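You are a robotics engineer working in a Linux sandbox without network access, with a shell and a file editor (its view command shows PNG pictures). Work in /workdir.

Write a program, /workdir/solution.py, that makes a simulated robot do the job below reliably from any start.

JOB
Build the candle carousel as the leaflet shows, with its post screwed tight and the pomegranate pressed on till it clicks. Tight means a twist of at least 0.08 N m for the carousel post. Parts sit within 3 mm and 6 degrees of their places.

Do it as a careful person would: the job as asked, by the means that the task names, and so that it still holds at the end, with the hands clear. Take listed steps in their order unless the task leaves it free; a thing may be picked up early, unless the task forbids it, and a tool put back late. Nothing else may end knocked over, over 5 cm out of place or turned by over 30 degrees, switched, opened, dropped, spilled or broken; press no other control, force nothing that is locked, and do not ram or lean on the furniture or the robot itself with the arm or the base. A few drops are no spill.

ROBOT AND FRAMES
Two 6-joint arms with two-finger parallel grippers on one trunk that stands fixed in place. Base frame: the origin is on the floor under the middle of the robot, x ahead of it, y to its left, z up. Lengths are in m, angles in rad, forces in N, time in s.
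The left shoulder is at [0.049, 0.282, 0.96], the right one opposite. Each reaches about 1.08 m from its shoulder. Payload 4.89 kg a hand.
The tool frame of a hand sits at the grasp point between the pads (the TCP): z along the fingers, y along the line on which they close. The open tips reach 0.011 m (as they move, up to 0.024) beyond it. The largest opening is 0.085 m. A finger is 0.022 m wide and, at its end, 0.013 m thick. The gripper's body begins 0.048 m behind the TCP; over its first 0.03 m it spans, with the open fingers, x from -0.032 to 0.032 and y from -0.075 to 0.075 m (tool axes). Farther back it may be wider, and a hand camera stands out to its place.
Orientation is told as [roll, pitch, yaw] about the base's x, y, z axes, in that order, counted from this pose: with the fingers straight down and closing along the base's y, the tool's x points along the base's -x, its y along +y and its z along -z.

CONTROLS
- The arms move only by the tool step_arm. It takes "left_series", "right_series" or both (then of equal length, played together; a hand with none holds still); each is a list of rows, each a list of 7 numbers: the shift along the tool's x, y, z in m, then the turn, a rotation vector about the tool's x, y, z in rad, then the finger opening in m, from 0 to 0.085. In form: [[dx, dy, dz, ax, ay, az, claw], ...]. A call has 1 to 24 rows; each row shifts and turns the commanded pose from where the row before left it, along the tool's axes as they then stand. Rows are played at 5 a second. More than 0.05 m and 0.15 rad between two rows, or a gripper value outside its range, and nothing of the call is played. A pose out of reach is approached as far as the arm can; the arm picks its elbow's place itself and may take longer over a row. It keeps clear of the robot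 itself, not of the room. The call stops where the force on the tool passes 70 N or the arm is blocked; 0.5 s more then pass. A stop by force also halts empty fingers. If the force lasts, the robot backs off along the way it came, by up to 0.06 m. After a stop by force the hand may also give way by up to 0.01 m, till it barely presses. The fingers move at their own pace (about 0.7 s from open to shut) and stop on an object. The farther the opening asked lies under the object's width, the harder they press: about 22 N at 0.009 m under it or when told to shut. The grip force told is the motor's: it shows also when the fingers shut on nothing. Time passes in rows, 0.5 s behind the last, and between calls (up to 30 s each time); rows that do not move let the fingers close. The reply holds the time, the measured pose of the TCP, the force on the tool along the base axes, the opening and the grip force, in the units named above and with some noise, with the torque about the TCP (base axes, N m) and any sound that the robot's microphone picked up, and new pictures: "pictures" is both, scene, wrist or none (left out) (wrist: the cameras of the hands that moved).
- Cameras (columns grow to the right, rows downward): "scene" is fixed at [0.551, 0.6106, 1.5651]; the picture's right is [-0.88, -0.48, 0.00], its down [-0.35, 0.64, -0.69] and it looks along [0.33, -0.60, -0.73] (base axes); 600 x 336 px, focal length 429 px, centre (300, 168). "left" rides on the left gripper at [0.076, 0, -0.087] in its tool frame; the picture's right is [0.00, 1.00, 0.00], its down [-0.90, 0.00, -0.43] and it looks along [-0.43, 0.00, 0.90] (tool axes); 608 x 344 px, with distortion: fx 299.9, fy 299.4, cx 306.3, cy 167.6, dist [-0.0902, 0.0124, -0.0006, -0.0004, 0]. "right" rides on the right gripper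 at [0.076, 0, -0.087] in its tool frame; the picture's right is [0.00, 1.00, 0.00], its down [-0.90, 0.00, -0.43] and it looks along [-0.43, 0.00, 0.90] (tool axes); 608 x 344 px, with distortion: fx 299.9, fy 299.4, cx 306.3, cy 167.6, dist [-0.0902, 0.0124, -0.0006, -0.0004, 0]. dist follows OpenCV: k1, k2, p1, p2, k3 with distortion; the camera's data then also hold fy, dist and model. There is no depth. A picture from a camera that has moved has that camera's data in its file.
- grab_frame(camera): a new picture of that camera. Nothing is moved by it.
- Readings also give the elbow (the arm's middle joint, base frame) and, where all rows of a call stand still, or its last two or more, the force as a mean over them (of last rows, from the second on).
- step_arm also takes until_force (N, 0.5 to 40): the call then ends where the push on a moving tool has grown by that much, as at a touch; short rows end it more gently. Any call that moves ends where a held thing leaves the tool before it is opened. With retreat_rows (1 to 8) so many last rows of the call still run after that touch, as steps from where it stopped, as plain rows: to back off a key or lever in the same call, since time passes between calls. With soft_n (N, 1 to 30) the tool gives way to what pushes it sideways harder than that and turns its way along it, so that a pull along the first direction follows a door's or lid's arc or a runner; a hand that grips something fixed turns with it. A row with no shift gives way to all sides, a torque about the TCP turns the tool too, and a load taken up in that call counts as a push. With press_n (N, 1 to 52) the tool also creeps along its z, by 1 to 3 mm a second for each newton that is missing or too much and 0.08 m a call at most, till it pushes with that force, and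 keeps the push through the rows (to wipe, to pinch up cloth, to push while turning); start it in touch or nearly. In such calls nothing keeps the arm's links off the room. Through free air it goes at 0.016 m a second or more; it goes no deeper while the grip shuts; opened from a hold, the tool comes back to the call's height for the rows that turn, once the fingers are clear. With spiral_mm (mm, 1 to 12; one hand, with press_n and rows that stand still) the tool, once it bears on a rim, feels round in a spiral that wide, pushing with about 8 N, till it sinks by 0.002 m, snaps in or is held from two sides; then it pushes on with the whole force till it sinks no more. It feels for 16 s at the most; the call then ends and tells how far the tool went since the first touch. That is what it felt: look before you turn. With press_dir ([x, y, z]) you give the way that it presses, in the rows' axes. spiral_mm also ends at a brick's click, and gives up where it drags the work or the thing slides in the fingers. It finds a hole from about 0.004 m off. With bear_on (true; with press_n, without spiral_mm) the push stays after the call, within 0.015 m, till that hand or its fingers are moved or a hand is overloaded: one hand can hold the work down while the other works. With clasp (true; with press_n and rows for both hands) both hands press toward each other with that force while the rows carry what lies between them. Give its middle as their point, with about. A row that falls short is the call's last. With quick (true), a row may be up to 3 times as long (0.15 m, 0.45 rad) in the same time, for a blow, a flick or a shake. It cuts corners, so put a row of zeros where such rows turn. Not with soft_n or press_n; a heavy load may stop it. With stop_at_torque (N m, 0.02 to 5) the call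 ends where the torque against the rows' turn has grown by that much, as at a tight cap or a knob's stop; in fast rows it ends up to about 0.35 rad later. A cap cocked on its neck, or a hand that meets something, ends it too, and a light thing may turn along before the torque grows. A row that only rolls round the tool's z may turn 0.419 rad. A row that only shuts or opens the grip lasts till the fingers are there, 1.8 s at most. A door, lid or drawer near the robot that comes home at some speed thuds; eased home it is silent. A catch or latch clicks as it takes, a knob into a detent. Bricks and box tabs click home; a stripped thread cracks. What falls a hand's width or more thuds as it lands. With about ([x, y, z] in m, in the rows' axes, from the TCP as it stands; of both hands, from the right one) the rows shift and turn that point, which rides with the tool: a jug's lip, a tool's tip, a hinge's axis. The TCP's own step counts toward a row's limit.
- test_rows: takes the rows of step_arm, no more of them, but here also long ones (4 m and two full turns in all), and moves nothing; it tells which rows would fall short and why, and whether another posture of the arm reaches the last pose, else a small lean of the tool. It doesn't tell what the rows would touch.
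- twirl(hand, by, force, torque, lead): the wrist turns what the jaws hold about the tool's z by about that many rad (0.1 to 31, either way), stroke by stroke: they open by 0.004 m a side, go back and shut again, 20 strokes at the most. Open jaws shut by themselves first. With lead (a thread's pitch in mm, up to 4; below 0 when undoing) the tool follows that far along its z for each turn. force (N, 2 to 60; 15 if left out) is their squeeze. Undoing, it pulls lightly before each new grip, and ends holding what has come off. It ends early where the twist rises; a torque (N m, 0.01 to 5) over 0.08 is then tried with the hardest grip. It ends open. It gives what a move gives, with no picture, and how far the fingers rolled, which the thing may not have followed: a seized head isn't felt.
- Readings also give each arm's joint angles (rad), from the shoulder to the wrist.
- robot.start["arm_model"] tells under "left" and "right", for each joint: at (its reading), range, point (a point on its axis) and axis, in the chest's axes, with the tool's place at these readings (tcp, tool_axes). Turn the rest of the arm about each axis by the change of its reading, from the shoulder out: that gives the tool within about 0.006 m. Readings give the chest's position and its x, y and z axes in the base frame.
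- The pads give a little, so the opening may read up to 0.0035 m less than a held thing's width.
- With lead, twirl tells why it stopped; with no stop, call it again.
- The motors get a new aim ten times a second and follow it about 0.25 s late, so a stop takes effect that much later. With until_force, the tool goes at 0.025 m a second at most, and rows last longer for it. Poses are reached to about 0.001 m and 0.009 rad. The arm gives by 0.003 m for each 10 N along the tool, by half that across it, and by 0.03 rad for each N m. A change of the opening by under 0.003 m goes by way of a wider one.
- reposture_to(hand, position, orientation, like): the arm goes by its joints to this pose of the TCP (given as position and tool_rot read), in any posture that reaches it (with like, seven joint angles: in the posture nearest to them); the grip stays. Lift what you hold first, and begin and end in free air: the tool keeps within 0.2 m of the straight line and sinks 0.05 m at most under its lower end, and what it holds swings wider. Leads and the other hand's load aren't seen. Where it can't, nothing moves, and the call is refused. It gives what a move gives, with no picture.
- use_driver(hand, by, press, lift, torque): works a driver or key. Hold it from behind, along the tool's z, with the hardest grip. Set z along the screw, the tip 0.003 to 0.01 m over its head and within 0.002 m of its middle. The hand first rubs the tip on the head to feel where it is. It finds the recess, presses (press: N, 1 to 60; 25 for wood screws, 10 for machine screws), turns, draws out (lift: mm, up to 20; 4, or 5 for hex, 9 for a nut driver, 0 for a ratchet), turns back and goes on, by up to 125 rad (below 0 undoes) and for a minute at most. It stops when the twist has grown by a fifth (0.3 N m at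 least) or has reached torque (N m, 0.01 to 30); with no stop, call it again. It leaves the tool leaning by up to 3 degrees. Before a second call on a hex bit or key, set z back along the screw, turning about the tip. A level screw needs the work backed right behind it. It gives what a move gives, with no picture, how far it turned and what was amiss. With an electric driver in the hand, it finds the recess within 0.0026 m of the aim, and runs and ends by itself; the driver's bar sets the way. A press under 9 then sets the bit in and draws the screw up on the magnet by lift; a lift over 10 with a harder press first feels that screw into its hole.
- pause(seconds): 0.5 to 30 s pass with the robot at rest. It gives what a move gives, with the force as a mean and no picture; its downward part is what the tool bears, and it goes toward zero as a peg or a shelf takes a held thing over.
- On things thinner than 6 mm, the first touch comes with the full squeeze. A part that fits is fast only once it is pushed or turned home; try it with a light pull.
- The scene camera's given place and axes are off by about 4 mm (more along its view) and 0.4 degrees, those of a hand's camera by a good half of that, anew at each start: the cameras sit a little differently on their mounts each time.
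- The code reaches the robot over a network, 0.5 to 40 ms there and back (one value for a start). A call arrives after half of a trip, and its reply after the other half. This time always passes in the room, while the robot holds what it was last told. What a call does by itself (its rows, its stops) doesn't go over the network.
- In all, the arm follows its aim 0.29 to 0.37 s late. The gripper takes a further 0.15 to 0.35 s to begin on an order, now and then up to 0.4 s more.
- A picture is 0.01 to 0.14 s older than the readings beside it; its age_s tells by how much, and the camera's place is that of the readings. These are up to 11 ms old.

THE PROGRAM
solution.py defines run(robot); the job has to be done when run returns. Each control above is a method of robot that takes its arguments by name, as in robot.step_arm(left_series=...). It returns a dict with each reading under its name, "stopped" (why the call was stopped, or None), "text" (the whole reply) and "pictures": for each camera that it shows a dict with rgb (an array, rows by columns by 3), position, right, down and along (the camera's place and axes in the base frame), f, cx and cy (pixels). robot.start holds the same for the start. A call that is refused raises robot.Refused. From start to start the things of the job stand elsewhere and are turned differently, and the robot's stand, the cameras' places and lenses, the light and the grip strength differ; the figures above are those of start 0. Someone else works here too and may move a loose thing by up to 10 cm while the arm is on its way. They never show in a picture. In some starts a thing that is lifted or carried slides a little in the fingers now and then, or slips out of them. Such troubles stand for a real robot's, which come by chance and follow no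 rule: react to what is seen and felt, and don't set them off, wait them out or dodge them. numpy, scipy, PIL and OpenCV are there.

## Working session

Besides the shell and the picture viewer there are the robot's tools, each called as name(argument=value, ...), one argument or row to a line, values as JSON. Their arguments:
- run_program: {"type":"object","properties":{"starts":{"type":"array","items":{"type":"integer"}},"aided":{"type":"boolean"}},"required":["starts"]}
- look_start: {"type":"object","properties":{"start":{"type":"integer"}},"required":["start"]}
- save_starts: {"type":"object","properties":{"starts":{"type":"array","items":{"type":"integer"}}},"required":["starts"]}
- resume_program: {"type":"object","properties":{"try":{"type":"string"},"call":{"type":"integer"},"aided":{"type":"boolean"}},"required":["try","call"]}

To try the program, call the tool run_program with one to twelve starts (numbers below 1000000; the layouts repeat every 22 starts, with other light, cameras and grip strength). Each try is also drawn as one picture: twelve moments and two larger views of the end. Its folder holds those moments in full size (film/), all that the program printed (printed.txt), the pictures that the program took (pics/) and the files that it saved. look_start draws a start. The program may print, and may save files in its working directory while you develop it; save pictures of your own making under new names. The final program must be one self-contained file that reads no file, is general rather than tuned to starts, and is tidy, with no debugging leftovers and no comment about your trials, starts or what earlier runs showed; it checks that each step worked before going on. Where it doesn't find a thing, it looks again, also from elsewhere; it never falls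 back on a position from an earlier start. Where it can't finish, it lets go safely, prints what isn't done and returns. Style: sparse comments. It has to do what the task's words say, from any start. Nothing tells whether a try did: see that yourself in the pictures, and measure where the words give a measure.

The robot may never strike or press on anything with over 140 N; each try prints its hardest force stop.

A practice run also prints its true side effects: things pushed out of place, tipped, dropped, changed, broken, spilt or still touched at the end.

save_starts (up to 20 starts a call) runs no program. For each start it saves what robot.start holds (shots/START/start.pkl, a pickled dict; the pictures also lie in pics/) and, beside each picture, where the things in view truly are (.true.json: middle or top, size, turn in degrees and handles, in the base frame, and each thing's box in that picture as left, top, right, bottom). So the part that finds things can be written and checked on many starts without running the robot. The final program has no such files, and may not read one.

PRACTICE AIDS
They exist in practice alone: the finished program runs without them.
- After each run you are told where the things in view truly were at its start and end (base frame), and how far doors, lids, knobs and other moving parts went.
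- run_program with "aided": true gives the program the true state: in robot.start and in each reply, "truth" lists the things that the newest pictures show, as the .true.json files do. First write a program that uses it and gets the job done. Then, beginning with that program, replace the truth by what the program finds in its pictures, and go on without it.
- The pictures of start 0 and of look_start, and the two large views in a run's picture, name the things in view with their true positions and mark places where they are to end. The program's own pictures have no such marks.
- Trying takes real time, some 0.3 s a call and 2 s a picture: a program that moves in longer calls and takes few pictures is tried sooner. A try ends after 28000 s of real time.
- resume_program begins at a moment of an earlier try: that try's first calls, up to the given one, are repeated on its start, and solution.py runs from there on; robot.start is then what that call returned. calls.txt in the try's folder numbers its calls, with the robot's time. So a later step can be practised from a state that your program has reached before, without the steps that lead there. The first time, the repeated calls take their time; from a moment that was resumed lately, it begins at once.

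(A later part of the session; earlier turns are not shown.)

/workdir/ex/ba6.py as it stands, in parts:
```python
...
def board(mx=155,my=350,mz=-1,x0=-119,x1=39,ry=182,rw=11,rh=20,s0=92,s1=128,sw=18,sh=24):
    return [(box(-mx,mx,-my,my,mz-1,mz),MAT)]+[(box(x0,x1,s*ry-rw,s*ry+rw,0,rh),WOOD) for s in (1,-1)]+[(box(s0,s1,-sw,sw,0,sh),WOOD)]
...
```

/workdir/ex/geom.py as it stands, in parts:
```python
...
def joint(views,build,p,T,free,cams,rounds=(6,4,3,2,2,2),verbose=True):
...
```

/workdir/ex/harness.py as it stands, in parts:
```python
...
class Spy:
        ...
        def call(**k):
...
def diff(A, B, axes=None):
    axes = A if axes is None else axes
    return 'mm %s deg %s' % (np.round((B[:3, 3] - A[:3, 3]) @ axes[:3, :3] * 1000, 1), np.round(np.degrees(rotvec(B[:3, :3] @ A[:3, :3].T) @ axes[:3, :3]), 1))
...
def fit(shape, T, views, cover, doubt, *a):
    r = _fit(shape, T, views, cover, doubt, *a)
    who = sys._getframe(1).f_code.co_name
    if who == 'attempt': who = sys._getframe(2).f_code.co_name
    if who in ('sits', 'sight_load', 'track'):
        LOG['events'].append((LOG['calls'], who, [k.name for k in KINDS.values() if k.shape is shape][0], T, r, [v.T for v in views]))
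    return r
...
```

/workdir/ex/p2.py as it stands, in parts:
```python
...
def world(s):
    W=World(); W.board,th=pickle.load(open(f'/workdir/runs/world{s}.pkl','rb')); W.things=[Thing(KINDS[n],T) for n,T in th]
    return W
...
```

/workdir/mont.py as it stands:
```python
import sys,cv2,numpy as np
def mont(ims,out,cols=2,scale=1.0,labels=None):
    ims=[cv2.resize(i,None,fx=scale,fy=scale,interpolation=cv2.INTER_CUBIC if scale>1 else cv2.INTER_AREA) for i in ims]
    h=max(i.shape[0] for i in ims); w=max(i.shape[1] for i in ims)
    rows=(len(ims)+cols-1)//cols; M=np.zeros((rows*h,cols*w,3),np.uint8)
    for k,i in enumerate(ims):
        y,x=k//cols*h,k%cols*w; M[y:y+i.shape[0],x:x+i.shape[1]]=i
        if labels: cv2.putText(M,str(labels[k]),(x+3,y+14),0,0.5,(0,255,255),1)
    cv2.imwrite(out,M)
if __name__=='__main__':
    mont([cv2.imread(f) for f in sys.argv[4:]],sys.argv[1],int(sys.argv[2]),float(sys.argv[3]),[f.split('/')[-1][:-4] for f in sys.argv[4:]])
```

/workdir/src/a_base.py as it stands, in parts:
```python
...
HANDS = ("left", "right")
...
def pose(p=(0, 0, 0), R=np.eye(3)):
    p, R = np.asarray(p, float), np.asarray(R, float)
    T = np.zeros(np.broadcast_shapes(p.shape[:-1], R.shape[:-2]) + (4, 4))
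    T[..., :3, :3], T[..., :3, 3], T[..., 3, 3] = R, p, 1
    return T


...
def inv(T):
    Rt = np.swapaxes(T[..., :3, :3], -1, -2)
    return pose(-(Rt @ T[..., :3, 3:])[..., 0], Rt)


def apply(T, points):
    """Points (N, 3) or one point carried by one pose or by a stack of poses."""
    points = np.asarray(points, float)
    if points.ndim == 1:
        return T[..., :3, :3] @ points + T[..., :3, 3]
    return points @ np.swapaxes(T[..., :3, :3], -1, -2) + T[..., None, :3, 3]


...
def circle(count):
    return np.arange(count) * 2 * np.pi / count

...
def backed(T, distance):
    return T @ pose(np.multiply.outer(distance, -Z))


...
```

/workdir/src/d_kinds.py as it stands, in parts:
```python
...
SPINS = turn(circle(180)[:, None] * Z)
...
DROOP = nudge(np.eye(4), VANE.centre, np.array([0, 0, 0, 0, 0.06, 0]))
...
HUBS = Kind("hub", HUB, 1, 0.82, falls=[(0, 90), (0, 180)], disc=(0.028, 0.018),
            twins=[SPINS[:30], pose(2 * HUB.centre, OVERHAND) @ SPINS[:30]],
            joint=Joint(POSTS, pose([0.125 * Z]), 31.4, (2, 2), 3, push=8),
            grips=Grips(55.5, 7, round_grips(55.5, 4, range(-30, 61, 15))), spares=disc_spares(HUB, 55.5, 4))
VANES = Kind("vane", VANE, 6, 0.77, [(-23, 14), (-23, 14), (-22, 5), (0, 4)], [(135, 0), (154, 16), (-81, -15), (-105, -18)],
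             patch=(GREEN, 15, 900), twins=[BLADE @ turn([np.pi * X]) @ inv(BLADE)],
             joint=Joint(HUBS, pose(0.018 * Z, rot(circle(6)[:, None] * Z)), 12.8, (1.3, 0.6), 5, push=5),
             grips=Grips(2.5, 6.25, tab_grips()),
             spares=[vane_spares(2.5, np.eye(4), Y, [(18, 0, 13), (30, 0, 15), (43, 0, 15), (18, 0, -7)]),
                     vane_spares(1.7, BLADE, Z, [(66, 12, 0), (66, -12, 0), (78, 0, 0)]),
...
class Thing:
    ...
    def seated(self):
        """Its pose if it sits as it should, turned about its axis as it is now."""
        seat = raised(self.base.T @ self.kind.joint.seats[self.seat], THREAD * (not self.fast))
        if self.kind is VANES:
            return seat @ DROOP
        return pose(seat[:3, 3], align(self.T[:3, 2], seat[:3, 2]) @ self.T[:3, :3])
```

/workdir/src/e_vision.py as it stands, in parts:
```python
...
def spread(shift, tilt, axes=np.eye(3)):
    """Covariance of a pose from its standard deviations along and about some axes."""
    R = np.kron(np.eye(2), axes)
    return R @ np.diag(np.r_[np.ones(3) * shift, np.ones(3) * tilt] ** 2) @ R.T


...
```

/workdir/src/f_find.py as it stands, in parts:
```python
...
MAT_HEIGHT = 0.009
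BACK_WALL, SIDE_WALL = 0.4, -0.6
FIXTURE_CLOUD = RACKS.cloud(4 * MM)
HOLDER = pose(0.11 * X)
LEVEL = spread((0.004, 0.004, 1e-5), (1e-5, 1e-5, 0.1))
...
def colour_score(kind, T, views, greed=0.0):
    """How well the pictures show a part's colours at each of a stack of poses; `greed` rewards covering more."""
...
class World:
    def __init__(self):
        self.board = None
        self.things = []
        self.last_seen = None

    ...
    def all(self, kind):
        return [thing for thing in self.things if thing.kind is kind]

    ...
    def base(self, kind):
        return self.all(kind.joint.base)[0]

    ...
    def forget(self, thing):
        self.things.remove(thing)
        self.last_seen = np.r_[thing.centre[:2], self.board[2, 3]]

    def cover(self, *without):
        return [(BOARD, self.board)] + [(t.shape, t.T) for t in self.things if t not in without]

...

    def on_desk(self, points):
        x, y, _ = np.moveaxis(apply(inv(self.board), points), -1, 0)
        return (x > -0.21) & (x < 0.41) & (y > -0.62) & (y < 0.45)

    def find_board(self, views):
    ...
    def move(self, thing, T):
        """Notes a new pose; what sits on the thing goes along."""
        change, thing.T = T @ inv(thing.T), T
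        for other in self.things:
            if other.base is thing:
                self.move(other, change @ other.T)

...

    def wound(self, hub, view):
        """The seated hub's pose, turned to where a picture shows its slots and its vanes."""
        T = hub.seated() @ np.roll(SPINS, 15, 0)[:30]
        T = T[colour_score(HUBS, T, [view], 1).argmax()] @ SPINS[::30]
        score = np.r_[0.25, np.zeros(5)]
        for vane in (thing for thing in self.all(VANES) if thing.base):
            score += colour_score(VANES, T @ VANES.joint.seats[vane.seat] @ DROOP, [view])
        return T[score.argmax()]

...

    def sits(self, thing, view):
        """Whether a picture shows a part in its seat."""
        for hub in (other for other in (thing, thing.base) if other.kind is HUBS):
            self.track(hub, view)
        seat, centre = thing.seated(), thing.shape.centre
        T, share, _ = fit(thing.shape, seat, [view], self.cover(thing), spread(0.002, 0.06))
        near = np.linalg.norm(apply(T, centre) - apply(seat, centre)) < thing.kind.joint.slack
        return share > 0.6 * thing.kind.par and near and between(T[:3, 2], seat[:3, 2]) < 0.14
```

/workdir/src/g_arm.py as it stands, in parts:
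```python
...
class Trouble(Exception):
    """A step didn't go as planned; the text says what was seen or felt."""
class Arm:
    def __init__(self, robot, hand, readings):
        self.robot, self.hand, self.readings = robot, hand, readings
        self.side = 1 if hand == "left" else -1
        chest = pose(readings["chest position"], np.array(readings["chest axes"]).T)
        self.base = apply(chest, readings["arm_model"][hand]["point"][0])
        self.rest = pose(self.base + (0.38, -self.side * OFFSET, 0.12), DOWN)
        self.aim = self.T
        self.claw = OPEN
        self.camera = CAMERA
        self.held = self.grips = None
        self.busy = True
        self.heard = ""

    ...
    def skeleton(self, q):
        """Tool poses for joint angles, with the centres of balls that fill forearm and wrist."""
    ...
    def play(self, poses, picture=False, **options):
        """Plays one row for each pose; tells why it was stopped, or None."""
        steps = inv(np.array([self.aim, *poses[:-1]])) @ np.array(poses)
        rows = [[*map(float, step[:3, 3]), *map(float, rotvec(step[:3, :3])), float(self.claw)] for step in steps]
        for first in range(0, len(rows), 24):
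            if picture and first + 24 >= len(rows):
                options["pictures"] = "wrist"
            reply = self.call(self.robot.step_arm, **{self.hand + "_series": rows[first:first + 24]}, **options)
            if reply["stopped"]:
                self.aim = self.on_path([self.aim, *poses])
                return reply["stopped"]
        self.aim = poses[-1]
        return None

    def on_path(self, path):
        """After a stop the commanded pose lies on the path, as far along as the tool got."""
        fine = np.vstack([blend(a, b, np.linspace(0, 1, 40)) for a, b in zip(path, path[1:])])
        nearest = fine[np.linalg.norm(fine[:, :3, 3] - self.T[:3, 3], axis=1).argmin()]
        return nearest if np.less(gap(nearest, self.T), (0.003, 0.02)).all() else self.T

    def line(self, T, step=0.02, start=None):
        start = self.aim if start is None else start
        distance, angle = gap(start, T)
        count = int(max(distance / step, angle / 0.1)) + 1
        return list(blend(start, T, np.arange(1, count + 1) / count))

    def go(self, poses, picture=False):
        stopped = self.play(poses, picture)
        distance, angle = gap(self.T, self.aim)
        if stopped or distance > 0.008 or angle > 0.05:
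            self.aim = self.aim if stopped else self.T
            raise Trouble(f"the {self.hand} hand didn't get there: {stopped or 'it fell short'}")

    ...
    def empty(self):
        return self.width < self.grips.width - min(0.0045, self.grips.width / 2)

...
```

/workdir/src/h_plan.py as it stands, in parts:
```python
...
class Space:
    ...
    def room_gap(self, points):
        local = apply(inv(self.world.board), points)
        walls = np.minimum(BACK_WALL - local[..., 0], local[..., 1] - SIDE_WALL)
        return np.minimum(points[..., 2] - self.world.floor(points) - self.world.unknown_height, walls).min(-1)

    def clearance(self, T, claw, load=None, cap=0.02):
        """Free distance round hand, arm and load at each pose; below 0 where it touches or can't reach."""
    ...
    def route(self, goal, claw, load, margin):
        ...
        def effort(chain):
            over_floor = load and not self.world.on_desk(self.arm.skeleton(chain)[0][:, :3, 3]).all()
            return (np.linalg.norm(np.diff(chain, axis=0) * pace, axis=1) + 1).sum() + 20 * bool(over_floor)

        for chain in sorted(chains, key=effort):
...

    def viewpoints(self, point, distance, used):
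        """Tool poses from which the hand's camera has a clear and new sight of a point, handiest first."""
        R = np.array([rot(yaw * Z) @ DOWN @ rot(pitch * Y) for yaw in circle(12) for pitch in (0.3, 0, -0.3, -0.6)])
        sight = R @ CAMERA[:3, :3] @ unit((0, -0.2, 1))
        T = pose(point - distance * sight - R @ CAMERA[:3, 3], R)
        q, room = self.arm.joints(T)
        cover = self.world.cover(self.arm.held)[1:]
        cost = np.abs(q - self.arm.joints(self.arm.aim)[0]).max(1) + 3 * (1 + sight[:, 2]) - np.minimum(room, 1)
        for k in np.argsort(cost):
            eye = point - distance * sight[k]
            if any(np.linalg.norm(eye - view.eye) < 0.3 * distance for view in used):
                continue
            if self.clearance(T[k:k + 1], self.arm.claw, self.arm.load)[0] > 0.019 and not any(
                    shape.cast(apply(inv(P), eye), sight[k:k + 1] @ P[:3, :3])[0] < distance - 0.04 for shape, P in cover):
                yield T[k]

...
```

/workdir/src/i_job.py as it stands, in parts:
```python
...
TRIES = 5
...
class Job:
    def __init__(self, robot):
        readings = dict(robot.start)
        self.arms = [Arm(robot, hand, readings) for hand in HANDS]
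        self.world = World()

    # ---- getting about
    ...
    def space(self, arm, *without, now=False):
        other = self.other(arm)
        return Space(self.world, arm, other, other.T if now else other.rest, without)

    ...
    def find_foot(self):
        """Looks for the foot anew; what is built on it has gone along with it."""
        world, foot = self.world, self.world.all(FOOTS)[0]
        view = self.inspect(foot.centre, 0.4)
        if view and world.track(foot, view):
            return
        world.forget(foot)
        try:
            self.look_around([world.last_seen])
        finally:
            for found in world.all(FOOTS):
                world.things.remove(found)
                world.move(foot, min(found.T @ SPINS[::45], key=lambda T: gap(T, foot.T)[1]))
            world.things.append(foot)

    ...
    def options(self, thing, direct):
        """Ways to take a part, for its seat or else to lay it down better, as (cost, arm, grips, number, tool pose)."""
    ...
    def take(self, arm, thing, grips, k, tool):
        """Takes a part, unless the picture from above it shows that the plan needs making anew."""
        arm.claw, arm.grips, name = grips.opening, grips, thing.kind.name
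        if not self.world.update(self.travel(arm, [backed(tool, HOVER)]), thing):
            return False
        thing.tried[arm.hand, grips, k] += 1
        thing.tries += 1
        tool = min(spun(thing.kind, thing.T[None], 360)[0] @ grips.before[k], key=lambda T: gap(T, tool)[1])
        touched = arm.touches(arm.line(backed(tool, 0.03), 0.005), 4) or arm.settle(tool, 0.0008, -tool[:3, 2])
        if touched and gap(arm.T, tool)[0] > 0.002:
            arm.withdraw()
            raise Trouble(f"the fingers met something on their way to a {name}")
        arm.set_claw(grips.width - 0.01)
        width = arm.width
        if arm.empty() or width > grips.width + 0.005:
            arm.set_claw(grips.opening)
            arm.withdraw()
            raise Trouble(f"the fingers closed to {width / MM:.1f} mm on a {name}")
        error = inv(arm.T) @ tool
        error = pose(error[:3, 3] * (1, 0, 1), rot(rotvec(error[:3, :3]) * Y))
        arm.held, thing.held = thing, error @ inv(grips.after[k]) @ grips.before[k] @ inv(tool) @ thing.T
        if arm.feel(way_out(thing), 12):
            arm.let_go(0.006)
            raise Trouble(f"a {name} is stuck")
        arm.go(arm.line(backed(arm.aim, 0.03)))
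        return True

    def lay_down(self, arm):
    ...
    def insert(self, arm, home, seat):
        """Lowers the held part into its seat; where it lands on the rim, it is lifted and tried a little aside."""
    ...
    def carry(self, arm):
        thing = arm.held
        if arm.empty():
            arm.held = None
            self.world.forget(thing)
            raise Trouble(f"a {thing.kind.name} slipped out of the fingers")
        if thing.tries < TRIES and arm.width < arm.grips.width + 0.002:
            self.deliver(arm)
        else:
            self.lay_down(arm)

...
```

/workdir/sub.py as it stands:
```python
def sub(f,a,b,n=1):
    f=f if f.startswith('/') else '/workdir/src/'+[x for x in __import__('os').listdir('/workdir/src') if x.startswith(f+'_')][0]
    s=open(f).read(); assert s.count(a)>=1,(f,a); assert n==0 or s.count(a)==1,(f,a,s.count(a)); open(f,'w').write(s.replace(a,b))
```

```bash
cd /workdir; cat ex/harness.py ex/dev.py ex/show.py ex/n.sh; ls; ls runs | tail -30
```

```text
# ================= development harness (not part of the final program)
import pickle, copyreg, time, os, sys
np.set_printoptions(precision=3, suppress=True, linewidth=170)
KINDS = {k.name: k for k in (FOOTS, *STEPS, LEAFLETS)}
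ALLGRIPS = [g for k in STEPS for g in (k.grips, *k.spares)]
LOG = dict(calls=0, views=[], events=[])
def note(*a):
    with open('notes.txt', 'a') as f: print('[%d]' % LOG['calls'], *a, file=f)
_print = print
def print(*a, **k):
    if 'file' in k: return _print(*a, **k)
    _print('[%d]' % LOG['calls'], *a); note('PRINT', *a)
class Spy:
    def __init__(s, robot): s.r = robot; s.start = robot.start; s.Refused = robot.Refused
    def __getattr__(s, name):
        def call(**k):
            LOG['calls'] += 1
            r = getattr(s.r, name)(**k)
            if 'truth' in r: LOG['truth'] = r['truth']
            h = 'left' if 'left_series' in k or k.get('hand') == 'left' else 'right'
            heard = [l for l in r['text'].splitlines() if l.startswith('heard')]
            with open('moves.txt', 'a') as f:
                _print(LOG['calls'], name, h, len(k.get(h + '_series', [])), {a: b for a, b in k.items() if 'series' not in a and a != 'hand'}, 't', r.get('time'), r.get(h + '_position'), 'F', r.get(h + '_contact_force'), 'w', r.get(h + '_gripper_width'), r.get('stopped') or '', *heard, file=f)
            if heard: note(*heard)
            if name == 'step_arm' and k.get('pictures'):
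                LOG['views'].append(LOG['calls'])
                pickle.dump(dict(pic=r['pictures'][h], cam=h, read={a: b for a, b in r.items() if a not in ('pictures', 'text')}), open('view%d.pkl' % LOG['calls'], 'wb'))
            return r
        return call
def dump_state(job):
    W = job.world; ix = {id(t): k for k, t in enumerate(W.things)}
    things = [dict(t.__dict__, kind=t.kind.name, shape=None, base=ix.get(id(t.base)), tried=collections.Counter()) for t in W.things]
    arms = [dict(a.__dict__, robot=None, readings=None, held=ix.get(id(a.held)), grips=a.grips and ALLGRIPS.index(a.grips)) for a in job.arms]
    rest = {k: v for k, v in job.__dict__.items() if k not in ('arms', 'world')}
    read = {k: v for k, v in job.arms[0].readings.items() if k != 'pictures'}
    pickle.dump(dict(world=dict(W.__dict__, things=things), arms=arms, rest=rest, read=read, calls=LOG['calls']), open('state%d.pkl' % LOG['calls'], 'wb'))
def load_state(path, robot):
    S = pickle.load(open(path, 'rb')); read = S['read']
    job = Job.__new__(Job); job.__dict__.update(S['rest']); W = job.world = World(); W.__dict__.update(S['world'])
    W.things = []
    for d in S['world']['things']:
        t = Thing(KINDS[d['kind']], d['T']); t.__dict__.update({k: v for k, v in d.items() if k not in ('kind', 'shape')}); W.things.append(t)
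    for t in W.things: t.base = None if t.base is None else W.things[t.base]
    job.arms = []
    for d in S['arms']:
        a = Arm(robot, d['hand'], read); a.__dict__.update({k: v for k, v in d.items() if k not in ('robot', 'readings')}); a.held = None if a.held is None else W.things[a.held]; a.grips = None if a.grips is None else ALLGRIPS[a.grips]; job.arms.append(a)
    LOG['calls'] = S['calls']
    return job
def wrap(cls, name, after=None, before=None):
    old = getattr(cls, name)
    def new(self, *a, **k):
        pre = before(self, *a, **k) if before else None
        r = old(self, *a, **k)
        if after: after(self, r, pre, *a, **k)
        return r
    setattr(cls, name, new)
def diff(A, B, axes=None):
    axes = A if axes is None else axes
    return 'mm %s deg %s' % (np.round((B[:3, 3] - A[:3, 3]) @ axes[:3, :3] * 1000, 1), np.round(np.degrees(rotvec(B[:3, :3] @ A[:3, :3].T) @ axes[:3, :3]), 1))
def mid(t, T): return T @ pose((0.018, 0, -0.0128) if t.kind is VANES else (0, 0, 0))
wrap(Job, 'step', before=lambda j: dump_state(j))
wrap(Job, 'take', before=lambda j, arm, t, G, g, tool: note('take', t.kind.name, t.centre, 'tilt %.0f' % np.degrees(between(t.T[:3, 2], Z)), arm.hand, 'set', [t.kind.grips, *t.kind.spares].index(G), 'grip', g, 'pitch %.0f skew %.1f lean %.0f' % (np.degrees(np.arctan2(G.after[g][0, 2], -G.after[g][2, 2])), gap(G.after[g], G.before[g])[1], np.degrees(between(tool[:3, 2], -Z)))))
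wrap(Job, 'sight_load', before=lambda j, arm, v: arm.held.held, after=lambda j, r, pre, arm, v: note('  load', ' '.join('%.2f' % e[4][1] for e in LOG['events'] if e[0] == LOG['calls'] and e[1] == 'sight_load'), diff(mid(arm.held, pre), mid(arm.held, arm.held.held), np.eye(4))))
wrap(World, 'track', before=lambda w, b, v: b.T, after=lambda w, r, pre, b, v: note('  track', b.kind.name, r, '%.2f n %.0f' % LOG['events'][-1][4][1:], diff(pre, b.T, np.eye(4))))
wrap(World, 'sits', after=lambda w, r, pre, t, v: note('  sits', t.kind.name, r, '%.2f n %.0f' % LOG['events'][-1][4][1:], diff(*(T @ pose(t.shape.centre) for T in (LOG['events'][-1][3], LOG['events'][-1][4][0])))))
wrap(Job, 'insert', before=lambda j, arm, *a: (LOG['calls'], arm.held.held), after=lambda j, r, pre, arm, home, seat: note('  insert', arm.held.kind.name, r, 'calls', LOG['calls'] - pre[0], 'end', diff(mid(arm.held, home @ pre[1]), mid(arm.held, arm.T @ pre[1]), seat)))
wrap(Job, 'lay_down', before=lambda j, arm: note('lay_down', arm.held.kind.name))
wrap(Job, 'look_around', before=lambda j, hints: j.world.lacking() and note('look_around', [k.name for k in j.world.lacking()], len(hints)))
wrap(World, 'refit', before=lambda w, t, v: t.T, after=lambda w, r, pre, t, v: note('  refit', t.kind.name, r, 'offset %.1f tilt %.0f' % (1000 * offset(t.kind, pre, t.T), np.degrees(between(t.T[:3, 2], Z)))))
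wrap(World, 'admit', before=lambda w, t: len(w.things), after=lambda w, r, pre, t: len(w.things) > pre and LOG['calls'] > 10 and note('  found', t.kind.name, t.centre, 'tilt %.0f merit %.2f' % (np.degrees(between(t.T[:3, 2], Z)), t.merit)))
_fit = fit
def fit(shape, T, views, cover, doubt, *a):
    r = _fit(shape, T, views, cover, doubt, *a)
    who = sys._getframe(1).f_code.co_name
    if who == 'attempt': who = sys._getframe(2).f_code.co_name
    if who in ('sits', 'sight_load', 'track'):
        LOG['events'].append((LOG['calls'], who, [k.name for k in KINDS.values() if k.shape is shape][0], T, r, [v.T for v in views]))
    return r
RESUME = None
PATIENCE = 12
_run = run
def run(robot):
    global Job
    robot = Spy(robot); t0 = time.process_time()
    job = load_state(RESUME, robot) if RESUME else Job(robot)
    if RESUME: job.survey = lambda: None
    cls, Job = Job, lambda robot: job
    try: _run(robot)
    finally:
        Job = cls
        pickle.dump(LOG['events'], open('events.pkl', 'wb')); dump_state(job)
        print('cpu %.0f s, time %s' % (time.process_time() - t0, job.arms[0].readings['time']))
import sys,pickle,glob,time,json,os
os.environ.setdefault('OPENBLAS_NUM_THREADS','1')
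sys.path.insert(0,'/workdir')
for _f in sorted(glob.glob('/workdir/src/[a-y]_*.py')): exec(compile(open(_f).read(),_f,'exec'))
from mont import mont
np.set_printoptions(precision=3,suppress=True,linewidth=170)
def given(pic):
    u,_,v=np.linalg.svd(np.array([pic[k] for k in ("right","down","along")]).T); return pose(pic["position"],u@v)
def toolpose(read,h): return pose(read[h+'_position'],Rotation.from_euler('xyz',read[h+'_tool_rot']).as_matrix()@np.diag([-1.,1,-1]))
def dots(im,view,shape,T,zoom=1,org=(0,0),cover=(),reach=2,size=16,step=3.0):
    m=match_edges(view,shape,T,reach,cover,0,step)
    if m:
        P=view.project(apply(T,m['points'])); r=misfit(m,apply(T,m['points']))
        for p,w,e in zip(P,m['weight'],r):
            cv2.circle(im,tuple((((p-org+0.5)*zoom-0.5)*16).round().astype(int)),size,(255,0,0) if w<0.15 else (0,255,255) if abs(e)>0.6 else (0,255,0),-1,cv2.LINE_AA,4)
def full(view,zoom=1): return cv2.resize(view.rgb[...,::-1].astype(np.uint8),None,fx=zoom,fy=zoom,interpolation=cv2.INTER_CUBIC)
def draw(view,shape,T,size=170,zoom=3,cover=(),reach=2):
    c=view.project(apply(T,shape.centre)); org=(c-size/2).round()
    im=cv2.resize(cv2.getRectSubPix(view.rgb[...,::-1].astype(np.uint8),(size,size),tuple(org+(size-1)/2)),None,fx=zoom,fy=zoom,interpolation=cv2.INTER_CUBIC)
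    dots(im,view,shape,T,zoom,org,cover,reach); return im
def wire(im,view,shape,T,zoom=1,col=(0,255,0)):
    o=apply(inv(T),view.eye); e,t=shape.outline(o,0.003); a,b=shape.corners[e.T]; P=apply(T,a+t*(b-a))
    P=P[((P-view.eye)@view.T[:3,2])>0.01]
    for p in view.project(P):
        if abs(p).max()<2000: cv2.circle(im,tuple(((p+0.5)*zoom).astype(int)),1,col,-1)
def padmount(pics):
    V=[View(p,CAMERA) for p in pics]
    T,q,n=fit(gripper(85.2,5.1),np.eye(4),V,(),spread(0.003,0.003),(14,10,6,3,2,2))
    return inv(T)@CAMERA@PAD_BIAS,q
def load(run):
    L=pickle.load(open(f'/workdir/runs/{run}/log.pkl','rb')); return L
KINDS={k.name:k for k in (FOOTS,*STEPS,LEAFLETS)}
def state(run,n=None):
    ns=sorted(int(f.split('state')[-1][:-4]) for f in glob.glob(f'/workdir/runs/{run}/state*.pkl'))
    k=max([m for m in ns if n is None or m<=n] or ns[:1]); return pickle.load(open(f'/workdir/runs/{run}/state{k}.pkl','rb'))
def getview(run,n):
    e=pickle.load(open(f'/workdir/runs/{run}/view{n}.pkl','rb')); h=e['cam']; T=toolpose(e['read'],h)
    cam=[a for a in state(run)['arms'] if a['hand']==h][0]['camera']
    v=View(e['pic'],T@cam,[(gripper(round(e['read'][h+'_gripper_width']/MM)),T)]); v.tool=T; v.hand=h; v.n=n; return v
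def events(run): return pickle.load(open(f'/workdir/runs/{run}/events.pkl','rb'))
def getworld(run,n):
    S=state(run,n); W=World(); W.__dict__.update(S['world']); W.things=[]
    for d in S['world']['things']:
        t=Thing(KINDS[d['kind']],d['T']); t.__dict__.update({k:v for k,v in d.items() if k not in('kind','shape')}); W.things.append(t)
    for t in W.things: t.base=None if t.base is None else W.things[t.base]
    return W
def diff(A,B,axes=np.eye(4)):
    return 'mm %s deg %s'%(np.round((B[:3,3]-A[:3,3])@axes[:3,:3]*1000,1),np.round(np.degrees(rotvec(B[:3,:3]@A[:3,:3].T)@axes[:3,:3]),1))
# show.py run:call[:kind[:size]] ...  overlays of the fits made at those calls
from dev import *
ims=[]
for a in sys.argv[1:]:
    p=a.split(':'); run,n=p[0],int(p[1]); v=getview(run,n)
    if len(p)==2:
        im=full(v,1.3)
        if os.path.exists(f'/workdir/runs/{run}/events.pkl'):
          for e in events(run):
            if e[0]==n: dots(im,v,KINDS[e[2]].shape,e[4][0],1.3,size=14)
        ims.append(im); continue
    e=[e for e in events(run) if e[0]==n and e[2].startswith(p[2])][-1]; size=int(p[3]) if len(p)>3 else 130
    ims.append(draw(v,KINDS[e[2]].shape,e[4][0],size,520/size))
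mont(ims,'/workdir/v.png',2 if ims[0].shape[1]>600 else 3,labels=sys.argv[1:])
#!/bin/bash
# n.sh run [pattern] : compact notes
grep -h -E "${2:-.}" /workdir/runs/$1/notes.txt | sed 's/  */ /g; s/\[ /[/g; s/-0\. /0 /g; s/-0\.\]/0]/g' | cut -c1-${3:-120}
__pycache__
ex
make.sh
mont.py
old
pics
runs
shots
solution.py
src
start0
sub.py
top.txt
truth.py
v.png
v2.png
018_start0
018_start18
018_start2
018_start21
018_start7
018_start9
close0.pkl
close5.pkl
world0.pkl
world1.pkl
world10.pkl
world11.pkl
world12.pkl
world13.pkl
world14.pkl
world15.pkl
world16.pkl
world17.pkl
world18.pkl
world19.pkl
world2.pkl
world20.pkl
world21.pkl
world3.pkl
world4.pkl
world5.pkl
world6.pkl
world7.pkl
world8.pkl
world9.pkl
```

```bash
cd /workdir; ex/n.sh 018_start0 'vane|hub|PRINT' 130 | tail -70
```

```text
[127] take hub [0.908 0.068 0.748] tilt 0 left set 0 grip 1 pitch -15 skew 0.0 lean 15
[128] refit hub True offset 0.3 tilt 0
[142] insert hub True calls 6 end mm [-0.1 0.2 0 ] deg [0.1 -0.1 0 ]
[144] track hub True 0.91 n 160 mm [-0.2 0 0 ] deg [0 -0.1 0.1]
[144] sits hub True 0.92 n 161 mm [-0.3 -0.1 -0.5] deg [-0.4 0.7 0. ]
[144] take vane [0.709 0.122 0.748] tilt 28 left set 0 grip 39 pitch 0 skew 0.6 lean 17
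[145] refit vane True offset 2.0 tilt 26
[153] track hub True 0.94 n 138 mm [-0.5 0 0. ] deg [0. 0. 0]
[154] track hub True 0.94 n 129 mm [0.2 -0.1 0 ] deg [0 0. -0.1]
[160] insert vane True calls 5 end mm [0.1 -0.3 -0.6] deg [-0.2 0.2 0.2]
[162] track hub True 0.81 n 71 mm [0. -0.3 0. ] deg [0 0 1.8]
[162] sits vane True 0.88 n 257 mm [1.2 -1.5 -2.8] deg [-0.9 2.7 -1.1]
[162] take vane [0.748 0.232 0.749] tilt 28 left set 0 grip 44 pitch 15 skew 0.0 lean 24
[164] refit vane True offset 0.9 tilt 28
[170] track hub True 0.92 n 87 mm [0.4 0.9 0. ] deg [0. 0. 0.4]
[183] insert vane True calls 12 end mm [0.7 1.3 0.1] deg [0.3 0.1 0.1]
[185] track hub True 0.86 n 61 mm [-0.1 0.2 0. ] deg [0. 0. 4.9]
[185] sits vane True 0.90 n 235 mm [0.7 -1.9 -1.1] deg [-1.1 0.4 -2.2]
[185] take vane [0.965 -0.212 0.743] tilt 24 right set 0 grip 36 pitch 0 skew 0.0 lean 24
[187] refit vane True offset 1.3 tilt 24
[194] track hub False 0.55 n 7 mm [0. 0. 0.] deg [0. 0. 0.]
[194] PRINT the hub isn't seen where it was
[195] track hub True 0.69 n 10 mm [0.9 -0.1 0 ] deg [0 0. -16.6]
[197] track hub True 0.84 n 96 mm [-1.1 -0.3 0. ] deg [0. 0.1 16.7]
[199] track hub True 0.65 n 12 mm [1.2 0.2 0 ] deg [0 -0.1 6.9]
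[200] track hub False 0.46 n 7 mm [0. 0. 0.] deg [0. 0. 0.]
[201] PRINT the hub isn't seen where it was
[201] lay_down vane
[205] refit vane True offset 22.1 tilt 27
[205] take vane [0.831 -0.281 0.749] tilt 27 right set 0 grip 36 pitch 0 skew 0.0 lean 27
[206] refit vane True offset 2.3 tilt 28
[215] track hub True 0.58 n 8 mm [0.2 -1.2 0. ] deg [0. 0 -7.9]
[216] track hub True 0.71 n 10 mm [0.3 0.3 0. ] deg [0. 0. 3.8]
[279] insert vane False calls 62 end mm [-2.5 -1. 16.9] deg [-0.1 0 0.3]
[280] PRINT the vane didn't go in
[281] track hub True 0.69 n 10 mm [-0.2 -0.1 0 ] deg [0 0 -11.5]
[282] track hub True 0.69 n 11 mm [0.5 0.2 0. ] deg [0. 0. 2.7]
[294] insert vane True calls 11 end mm [0.6 1.2 0 ] deg [0.1 -0.2 0. ]
[296] track hub True 0.68 n 36 mm [-0.1 -0.8 0. ] deg [0. 0 6.8]
[296] sits vane False 0.36 n 103 mm [1.9 0.2 -2.8] deg [2.1 1.4 1. ]
[297] track hub True 0.82 n 78 mm [-1.2 0.1 0 ] deg [0. 0 -2.5]
[297] sits vane True 0.95 n 244 mm [1.2 -2.3 -2.5] deg [-0.9 3.3 -3.5]
[297] take vane [0.743 -0.346 0.748] tilt 27 right set 0 grip 44 pitch 15 skew 0.0 lean 23
[298] refit vane True offset 1.1 tilt 28
[307] track hub True 0.85 n 61 mm [-0.8 0.2 0. ] deg [0 0. 0]
[313] insert vane True calls 5 end mm [0.8 0.1 0.3] deg [0.2 0.2 -0.1]
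[315] track hub True 0.81 n 37 mm [0.2 0.4 0 ] deg [0. 0. -0.4]
[315] sits vane True 0.97 n 253 mm [1.3 -0.6 -0.7] deg [-0.5 1.4 0.6]
[315] take vane [0.966 -0.293 0.743] tilt 23 right set 0 grip 36 pitch 0 skew 0.0 lean 23
[316] refit vane True offset 1.7 tilt 24
[322] track hub False 0.51 n 17 mm [0. 0. 0.] deg [0. 0. 0.]
[322] PRINT the hub isn't seen where it was
[323] track hub True 0.60 n 22 mm [0.4 -1. 0 ] deg [0. 0. -143.2]
[324] track hub True 0.58 n 60 mm [0.1 0.2 0 ] deg [0. 0 144.6]
[325] track hub False 0.53 n 19 mm [0. 0. 0.] deg [0. 0. 0.]
[326] PRINT the hub isn't seen where it was
[327] track hub True 0.64 n 23 mm [-0.2 0.2 0. ] deg [0 0. -151.2]
[327] lay_down vane
[331] refit vane True offset 22.3 tilt 27
[331] take vane [0.743 -0.314 0.748] tilt 27 right set 0 grip 37 pitch 0 skew 0.2 lean 17
[332] refit vane True offset 0.7 tilt 27
[341] track hub False 0.52 n 55 mm [0. 0. 0.] deg [0. 0. 0.]
[341] PRINT the hub isn't seen where it was
[341] lay_down vane
[345] refit vane True offset 22.4 tilt 27
[346] PRINT Not done: vane, pomegranate.
[346] PRINT cpu 107 s, time 884.5
```

```bash
cd /workdir/ex; python show.py 018_start0:170 018_start0:194 018_start0:307 018_start0:315; ex=1; cd ..; sed -n '168,186p' runs/018_start0/moves.txt | cut -c1-200
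```

```text
168 step_arm left 3 {'until_force': 12} t 513.9 [0.7439, 0.2548, 0.7896] F [0.8, 0.1, -0.5] w 0.0023 
169 step_arm left 2 {} t 515.0 [0.7523, 0.264, 0.8175] F [-0.7, 0.6, -0.5] w 0.0023 
170 step_arm left 17 {'pictures': 'wrist'} t 519.9 [0.7245, -0.032, 0.9775] F [0.1, 1.2, -0.6] w 0.0023 
171 step_arm left 5 {'pictures': 'wrist'} t 522.1 [0.7731, -0.0443, 0.977] F [-0.1, 0.1, 0.1] w 0.0023 
172 step_arm left 8 {'until_force': 3} t 524.9 [0.7739, -0.0439, 0.9495] F [-0.2, -0.3, -0.1] w 0.0023 
173 step_arm left 4 {'until_force': 3} t 526.4 [0.7739, -0.044, 0.9499] F [0.1, 0.4, -0.7] w 0.0023 
174 step_arm left 4 {'until_force': 3} t 527.9 [0.7738, -0.0442, 0.9496] F [-0.9, 0.4, 0.0] w 0.0023 
175 step_arm left 4 {'until_force': 3} t 529.4 [0.7743, -0.0436, 0.9496] F [0.0, 0.3, 0.1] w 0.0023 
176 step_arm left 6 {'until_force': 2} t 531.3 [0.775, -0.0441, 0.9465] F [-1.0, 0.2, 0.5] w 0.0023 stopped in row 6 (left hand): the force on the tool changed by as much as was asked; the commanded p
177 step_arm left 2 {} t 532.4 [0.7747, -0.0434, 0.9514] F [0.5, 0.4, 0.4] w 0.0023 
178 step_arm left 4 {'until_force': 3} t 533.9 [0.7754, -0.0447, 0.9495] F [0.3, 0.3, -0.3] w 0.0023 
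179 step_arm left 4 {'until_force': 3} t 535.4 [0.7758, -0.0435, 0.9498] F [-0.3, 0.3, 0.4] w 0.0023 
180 step_arm left 4 {'until_force': 3} t 536.9 [0.7749, -0.0451, 0.9497] F [0.3, 0.6, 0.3] w 0.0023 
181 step_arm left 4 {'until_force': 3} t 538.4 [0.7751, -0.0441, 0.9494] F [-0.4, -0.2, -0.2] w 0.0023 
182 step_arm left 6 {'until_force': 2} t 540.3 [0.7757, -0.0442, 0.9436] F [-0.3, -0.1, 0.1] w 0.0023 
183 step_arm left 9 {'until_force': 5} t 542.9 [0.7755, -0.045, 0.9349] F [-0.3, -0.1, 2.0] w 0.0023 stopped in row 9 (left hand): the force on the tool changed by as much as was asked; the commanded 
184 step_arm left 2 {} t 544.7 [0.7754, -0.0449, 0.9349] F [0.4, 0.6, -0.6] w 0.0081 
185 step_arm left 7 {'pictures': 'wrist'} t 546.8 [0.7784, -0.0315, 0.9875] F [-0.7, -0.3, 0.2] w 0.0081 
186 step_arm left 12 {} t 550.6 [0.4389, 0.2866, 1.0814] F [-0.4, 0.5, -0.2] w 0.0081 
```

View /workdir/v.png

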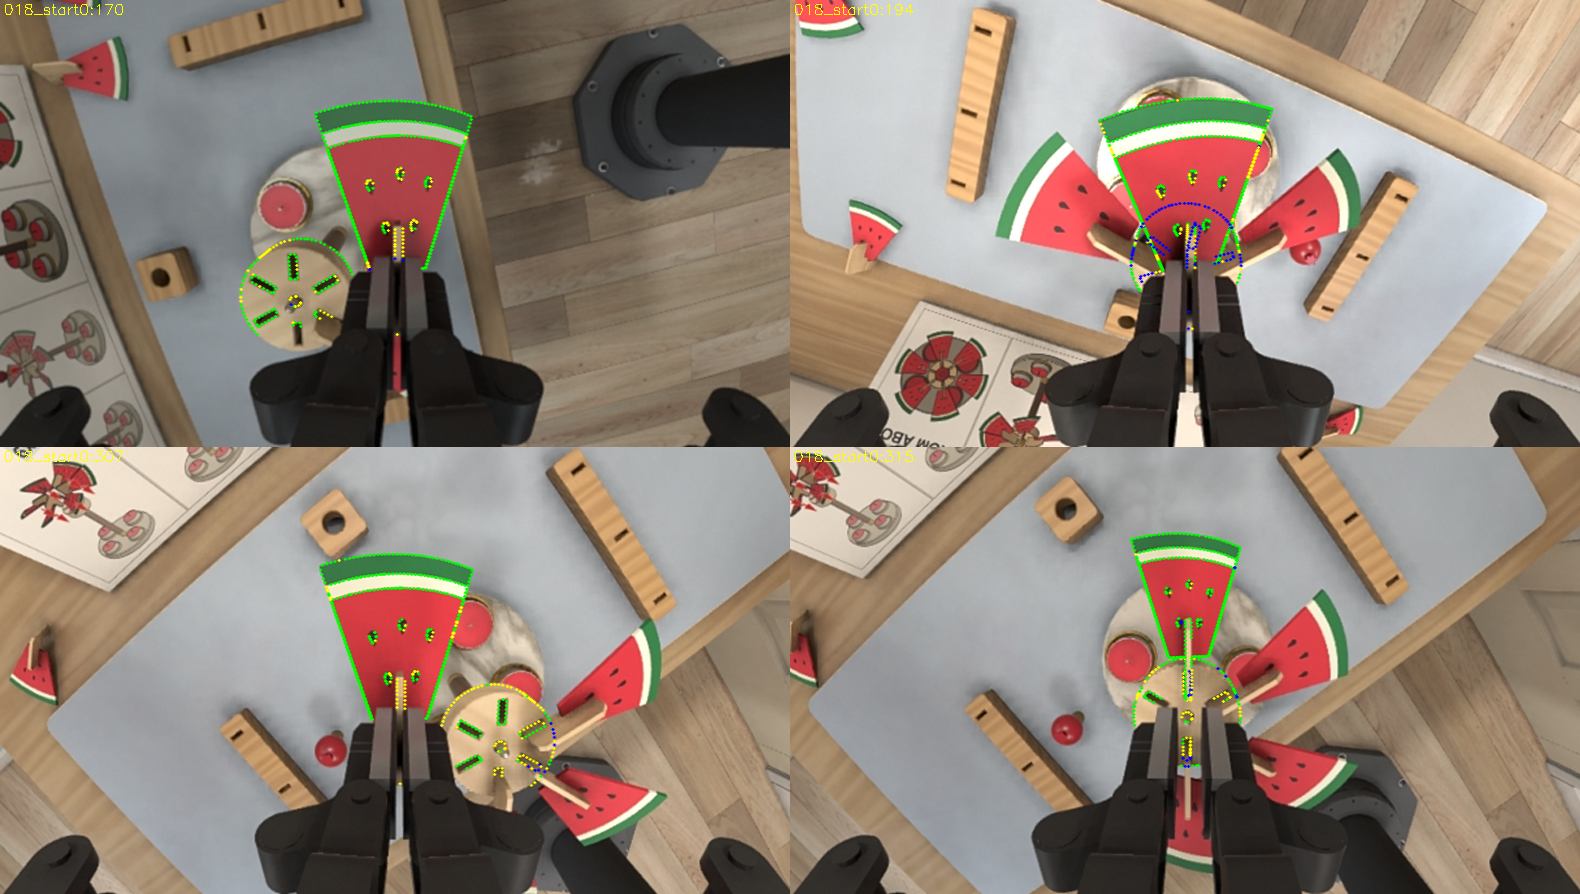

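```bash
cd /workdir; cp -r src old/src18; cat > /tmp/e1.py <<'EOF'
import sys; sys.path.insert(0,'/workdir')
from sub import sub
# desk extent
sub('f','''BACK_WALL, SIDE_WALL = 0.4, -0.6
''','''DESK = np.array([(-0.185, -0.61), (0.41, 0.42)])
''')
sub('h','''        walls = np.minimum(BACK_WALL - local[..., 0], local[..., 1] - SIDE_WALL)
''','''        walls = np.minimum(DESK[1, 0] - local[..., 0], local[..., 1] - DESK[0, 1]) - 0.01
''')
sub('f','''    def on_desk(self, points):
        x, y, _ = np.moveaxis(apply(inv(self.board), points), -1, 0)
        return (x > -0.21) & (x < 0.41) & (y > -0.62) & (y < 0.45)
''','''    def inward(self, points, margin):
        """The shifts that take points to a margin within the desk's edges."""
        local = apply(inv(self.board), points)[..., :2]
        return (np.clip(local, DESK[0] + margin, DESK[1] - margin) - local) @ self.board[:3, :2].T

    def on_desk(self, point):
        return not self.inward(point, -0.025).any()
''')
sub('h','''            over_floor = load and not self.world.on_desk(self.arm.skeleton(chain)[0][:, :3, 3]).all()
            return (np.linalg.norm(np.diff(chain, axis=0) * pace, axis=1) + 1).sum() + 20 * bool(over_floor)
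''','''            astray = self.world.inward(self.arm.skeleton(chain)[0][:, :3, 3], 0.09) * bool(load)
            return (np.linalg.norm(np.diff(chain, axis=0) * pace, axis=1) + 1).sum() + 200 * np.abs(astray).sum()
''')
sub('h','''    def viewpoints(self''','''    def lift(self):
        """Rows that take a part just gripped clear of its neighbours and away from the desk's edge."""
        arm = self.arm
        for shift in (self.world.inward(arm.held.centre, 0.07), 0 * Z, -0.03 * (arm.aim[:3, 2] + Z)):
            rows = arm.line(pose(shift + 0.03 * Z) @ arm.aim, 0.015)
            if self.clearance(np.array(rows), arm.width, arm.load).min() > 0.004:
                break
        return rows

    def viewpoints(self''')
sub('i','''        arm.go(arm.line(backed(arm.aim, 0.03)))
        return True
''','''        arm.go(self.space(arm).lift())
        return True
''')
# slips
sub('g','''    def __init__(self, robot, hand, readings):
        self.robot, self.hand, self.readings = robot, hand, readings
''','''    def __init__(self, robot, hand, readings, world):
        self.robot, self.hand, self.readings, self.world = robot, hand, readings, world
''')
sub('g','''        for first in range(0, len(rows), 24):
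            if picture and first + 24 >= len(rows):
                options["pictures"] = "wrist"
            reply = self.call(self.robot.step_arm, **{self.hand + "_series": rows[first:first + 24]}, **options)
            if reply["stopped"]:
                self.aim = self.on_path([self.aim, *poses])
                return reply["stopped"]
        self.aim = poses[-1]
        return None
''','''        for first in range(0, len(rows), 24):
            if picture and first + 24 >= len(rows):
                options["pictures"] = "wrist"
            series = {self.hand + "_series": rows[first:first + 24]}
            stopped = self.call(self.robot.step_arm, **series, **options)["stopped"]
            self.aim = self.on_path([self.aim, *poses[first:first + 24]]) if stopped else poses[first:first + 24][-1]
            if self.held and self.empty():
                thing, self.held = self.held, None
                self.world.forget(thing)
                raise Trouble(f"a {thing.kind.name} slipped out of the fingers")
            if stopped:
                break
        return stopped
''')
sub('i','''        readings = dict(robot.start)
        self.arms = [Arm(robot, hand, readings) for hand in HANDS]
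        self.world = World()
''','''        readings = dict(robot.start)
        self.world = World()
        self.arms = [Arm(robot, hand, readings, self.world) for hand in HANDS]
''')
sub('i','''        thing = arm.held
        if arm.empty():
            arm.held = None
            self.world.forget(thing)
            raise Trouble(f"a {thing.kind.name} slipped out of the fingers")
        if thing.tries < TRIES and''','''        if arm.held.tries < TRIES and''')
# hub tracking
s=open('/workdir/src/f_find.py').read()
a=s.index('    def wound('); b=s.index('    def sits(')
s=s[:a]+'''    def wound(self, hub, views):
        """The seated hub's pose, turned to where the pictures show its slots and its vanes."""
        T, away = hub.seated() @ SPINS, np.pi - np.abs(circle(len(SPINS)) - np.pi)
        score = colour_score(HUBS, T, views, 1) + 0.15 * np.exp(-(away / 0.1) ** 2) + 0.15 * (away < np.pi / 6)
        for vane in (thing for thing in self.all(VANES) if thing.base):
            score += colour_score(VANES, T @ VANES.joint.seats[vane.seat] @ DROOP, views)
        return T[score.argmax()]

    def track(self, base, views):
        """Brings the pose of the foot, the post or the hub up to date; tells whether the pictures showed it."""
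        if base.kind is HUBS:
            start, doubt = self.wound(base, views), spread((0.003, 0.003, 0.0003), (0.015, 0.015, 0.08))
        else:
            start, doubt = base.seated() if base.base else base.T, LEVEL
        T, share, count = fit(base.shape, start, views, self.cover(base), doubt, (7, 5, 3, 2, 2))
        seen = share > 0.7 * base.kind.par and count > 25
        if seen:
            self.move(base, T)
        return seen

'''+s[b:]
s=s.replace("            self.track(hub, view)\n","            self.track(hub, [view])\n")
open('/workdir/src/f_find.py','w').write(s)
sub('i','world.track(foot, view)','world.track(foot, [view])',0)
EOF
python /tmp/e1.py; grep -n "track(" src/*; grep -h "track" runs/018_*/notes.txt | awk '{print $3, $4, $7}' | sort | awk '{k=$1" "$2; a[k]=a[k]" "$3} END{for(k in a) print k":"a[k]}' | cut -c1-600; for s in 0 2 7 9 18 21; do ex/n.sh 018_start$s 'track (post|foot)' 90 | head -9 | tr '\n' ';' | sed 's/deg[^;]*;/;/g'; echo; done
```

```text
src/f_find.py:319:    def track(self, base, views):
src/f_find.py:334:            self.track(hub, [view])
src/i_job.py:102:        if view and world.track(foot, [view]):
src/i_job.py:221:        if not world.track(base, view):
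src/i_job.py:287:        if not world.track(foot, [view]) or np.linalg.norm(foot.T[:2, 3] - tool[:2, 3]) > 0.006:
src/i_job.py:307:        world.track(foot, [view])
foot True: 109 112 113 115 119 122 125 126 132 136 141 141 143 152 158 158 159 163 163 165 165 168 168 169 170 170 170 171 187 187 190 191 191 192 193 194 20 20 207 212 223 227 232 238 26 27 28 28 29 29 30 32 34 34 34 35 35 36 36 39 39 39 39 40 45 67
hub True: 10 10 10 10 10 10 10 10 100 102 104 106 106 106 11 112 113 117 118 12 12 12 12 12 12 12 129 13 13 13 132 133 135 136 138 148 15 160 164 169 172 178 20 22 23 36 37 37 39 40 44 48 51 53 58 59 60 61 61 61 63 65 69 69 69 71 71 71 73 74 74 75 75 77 77 78 8 8 8 80 81 81 82 84 87 9 9 90 91 92 96 96 97
post True: 101 105 54 74 83 89
hub False: 10 10 10 13 17 19 4 42 5 5 5 55 6 6 6 7 7 7 7 7 7 7 7 8 8 9 9 9 9 9 9
[17] track foot True 0.74 n 141 mm [0.1 -0.1 0. ] ;[43] track foot True 0.66 n 192 mm [-0.7 0.1 0 ] ;[52] track foot True 0.64 n 187 mm [0.1 -0.2 0 ] ;[61] track foot True 0.68 n 168 mm [0.7 0.6 0. ] ;[80] track foot True 0.67 n 132 mm [-0.2 -0.4 0. ] ;[100] track foot True 0.65 n 113 mm [-0.4 0.4 0. ] ;[118] track foot True 0.66 n 112 mm [-0.3 -0.5 0. ] ;[135] track post True 0.84 n 101 mm [0.6 0.5 0 ] ;[201] track foot True 0.69 n 39 mm [-0.8 0.8 0 ] ;
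[17] track foot True 0.61 n 170 mm [0.8 0.3 0. ] ;[31] track foot True 0.56 n 159 mm [-0.9 0.9 0 ] ;[41] track foot True 0.55 n 158 mm [0.1 -0.5 0 ] ;[48] track foot True 0.59 n 141 mm [0.6 -0.6 0. ] ;[64] track foot True 0.58 n 115 mm [0 0.3 0 ] ;[135] track foot True 0.56 n 165 mm [-0.3 -0.8 0. ] ;[171] track foot True 0.62 n 109 mm [0.6 1.2 0. ] ;[189] track foot True 0.69 n 165 mm [-0.6 0.1 0. ] ;[208] track post True 0.79 n 89 mm [0.7 -0.4 0 ] ;
[18] track foot True 0.66 n 169 mm [-0.2 0.3 0 ] ;[28] track foot True 0.67 n 194 mm [-0.3 0.3 0 ] ;[35] track foot True 0.66 n 191 mm [-0.3 0.4 0 ] ;[42] track foot True 0.72 n 227 mm [0.2 -0.5 0. ] ;[55] track foot True 0.66 n 158 mm [0.4 0. 0. ] ;[71] track foot True 0.65 n 119 mm [-0.1 0.6 0. ] ;[90] track foot True 0.62 n 126 mm [-0.6 0.4 0. ] ;[110] track post True 0.82 n 83 mm [1.6 -0.3 0 ] ;[222] track foot True 0.69 n 35 mm [-0.4 -0.4 0. ] ;
[26] track foot True 0.62 n 170 mm [-0.2 0.9 0 ] ;[36] track foot True 0.59 n 171 mm [-0.4 0.4 0 ] ;[44] track foot True 0.59 n 168 mm [-0.2 -0.4 0 ] ;[54] track foot True 0.62 n 152 mm [0.1 -0.1 0. ] ;[67] track foot True 0.60 n 163 mm [-0.2 0.6 0. ] ;[93] track foot True 0.78 n 187 mm [0.1 -1.3 0. ] ;[109] track foot True 0.65 n 122 mm [0.2 0.2 0. ] ;[125] track post True 0.75 n 54 mm [0. 0.8 0. ] ;[182] track foot True 0.64 n 30 mm [-1.4 0. 0. ] ;
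[17] track foot True 0.73 n 193 mm [0.4 0.8 0. ] ;[27] track foot True 0.67 n 191 mm [-0.5 -0.3 0. ] ;[37] track foot True 0.66 n 190 mm [-1.6 -0.1 0 ] ;[45] track foot True 0.73 n 238 mm [-0.1 0. 0. ] ;[59] track foot True 0.72 n 212 mm [0.2 0.4 0. ] ;[73] track foot True 0.67 n 143 mm [0.3 -0.3 0. ] ;[92] track foot True 0.67 n 136 mm [0.1 0.5 0. ] ;[109] track post True 0.87 n 105 mm [-0.3 -0.3 0 ] ;[269] track foot True 0.67 n 39 mm [-0.8 0 0 ] ;
[17] track foot True 0.75 n 232 mm [0.2 -0.2 0. ] ;[27] track foot True 0.71 n 207 mm [-0.3 -0.4 0 ] ;[35] track foot True 0.74 n 223 mm [0.1 -0.1 0 ] ;[42] track foot True 0.67 n 170 mm [0.6 -0.1 0. ] ;[61] track foot True 0.61 n 125 mm [-0.6 0.3 0 ] ;[75] track foot True 0.40 n 67 mm [0.4 -1.3 0. ] ;[93] track foot True 0.68 n 163 mm [-0.1 1.3 0. ] ;[109] track post True 0.64 n 74 mm [1.3 -0.2 0 ] ;[181] track foot True 0.67 n 32 mm [-0.9 -0.4 0 ] ;
```

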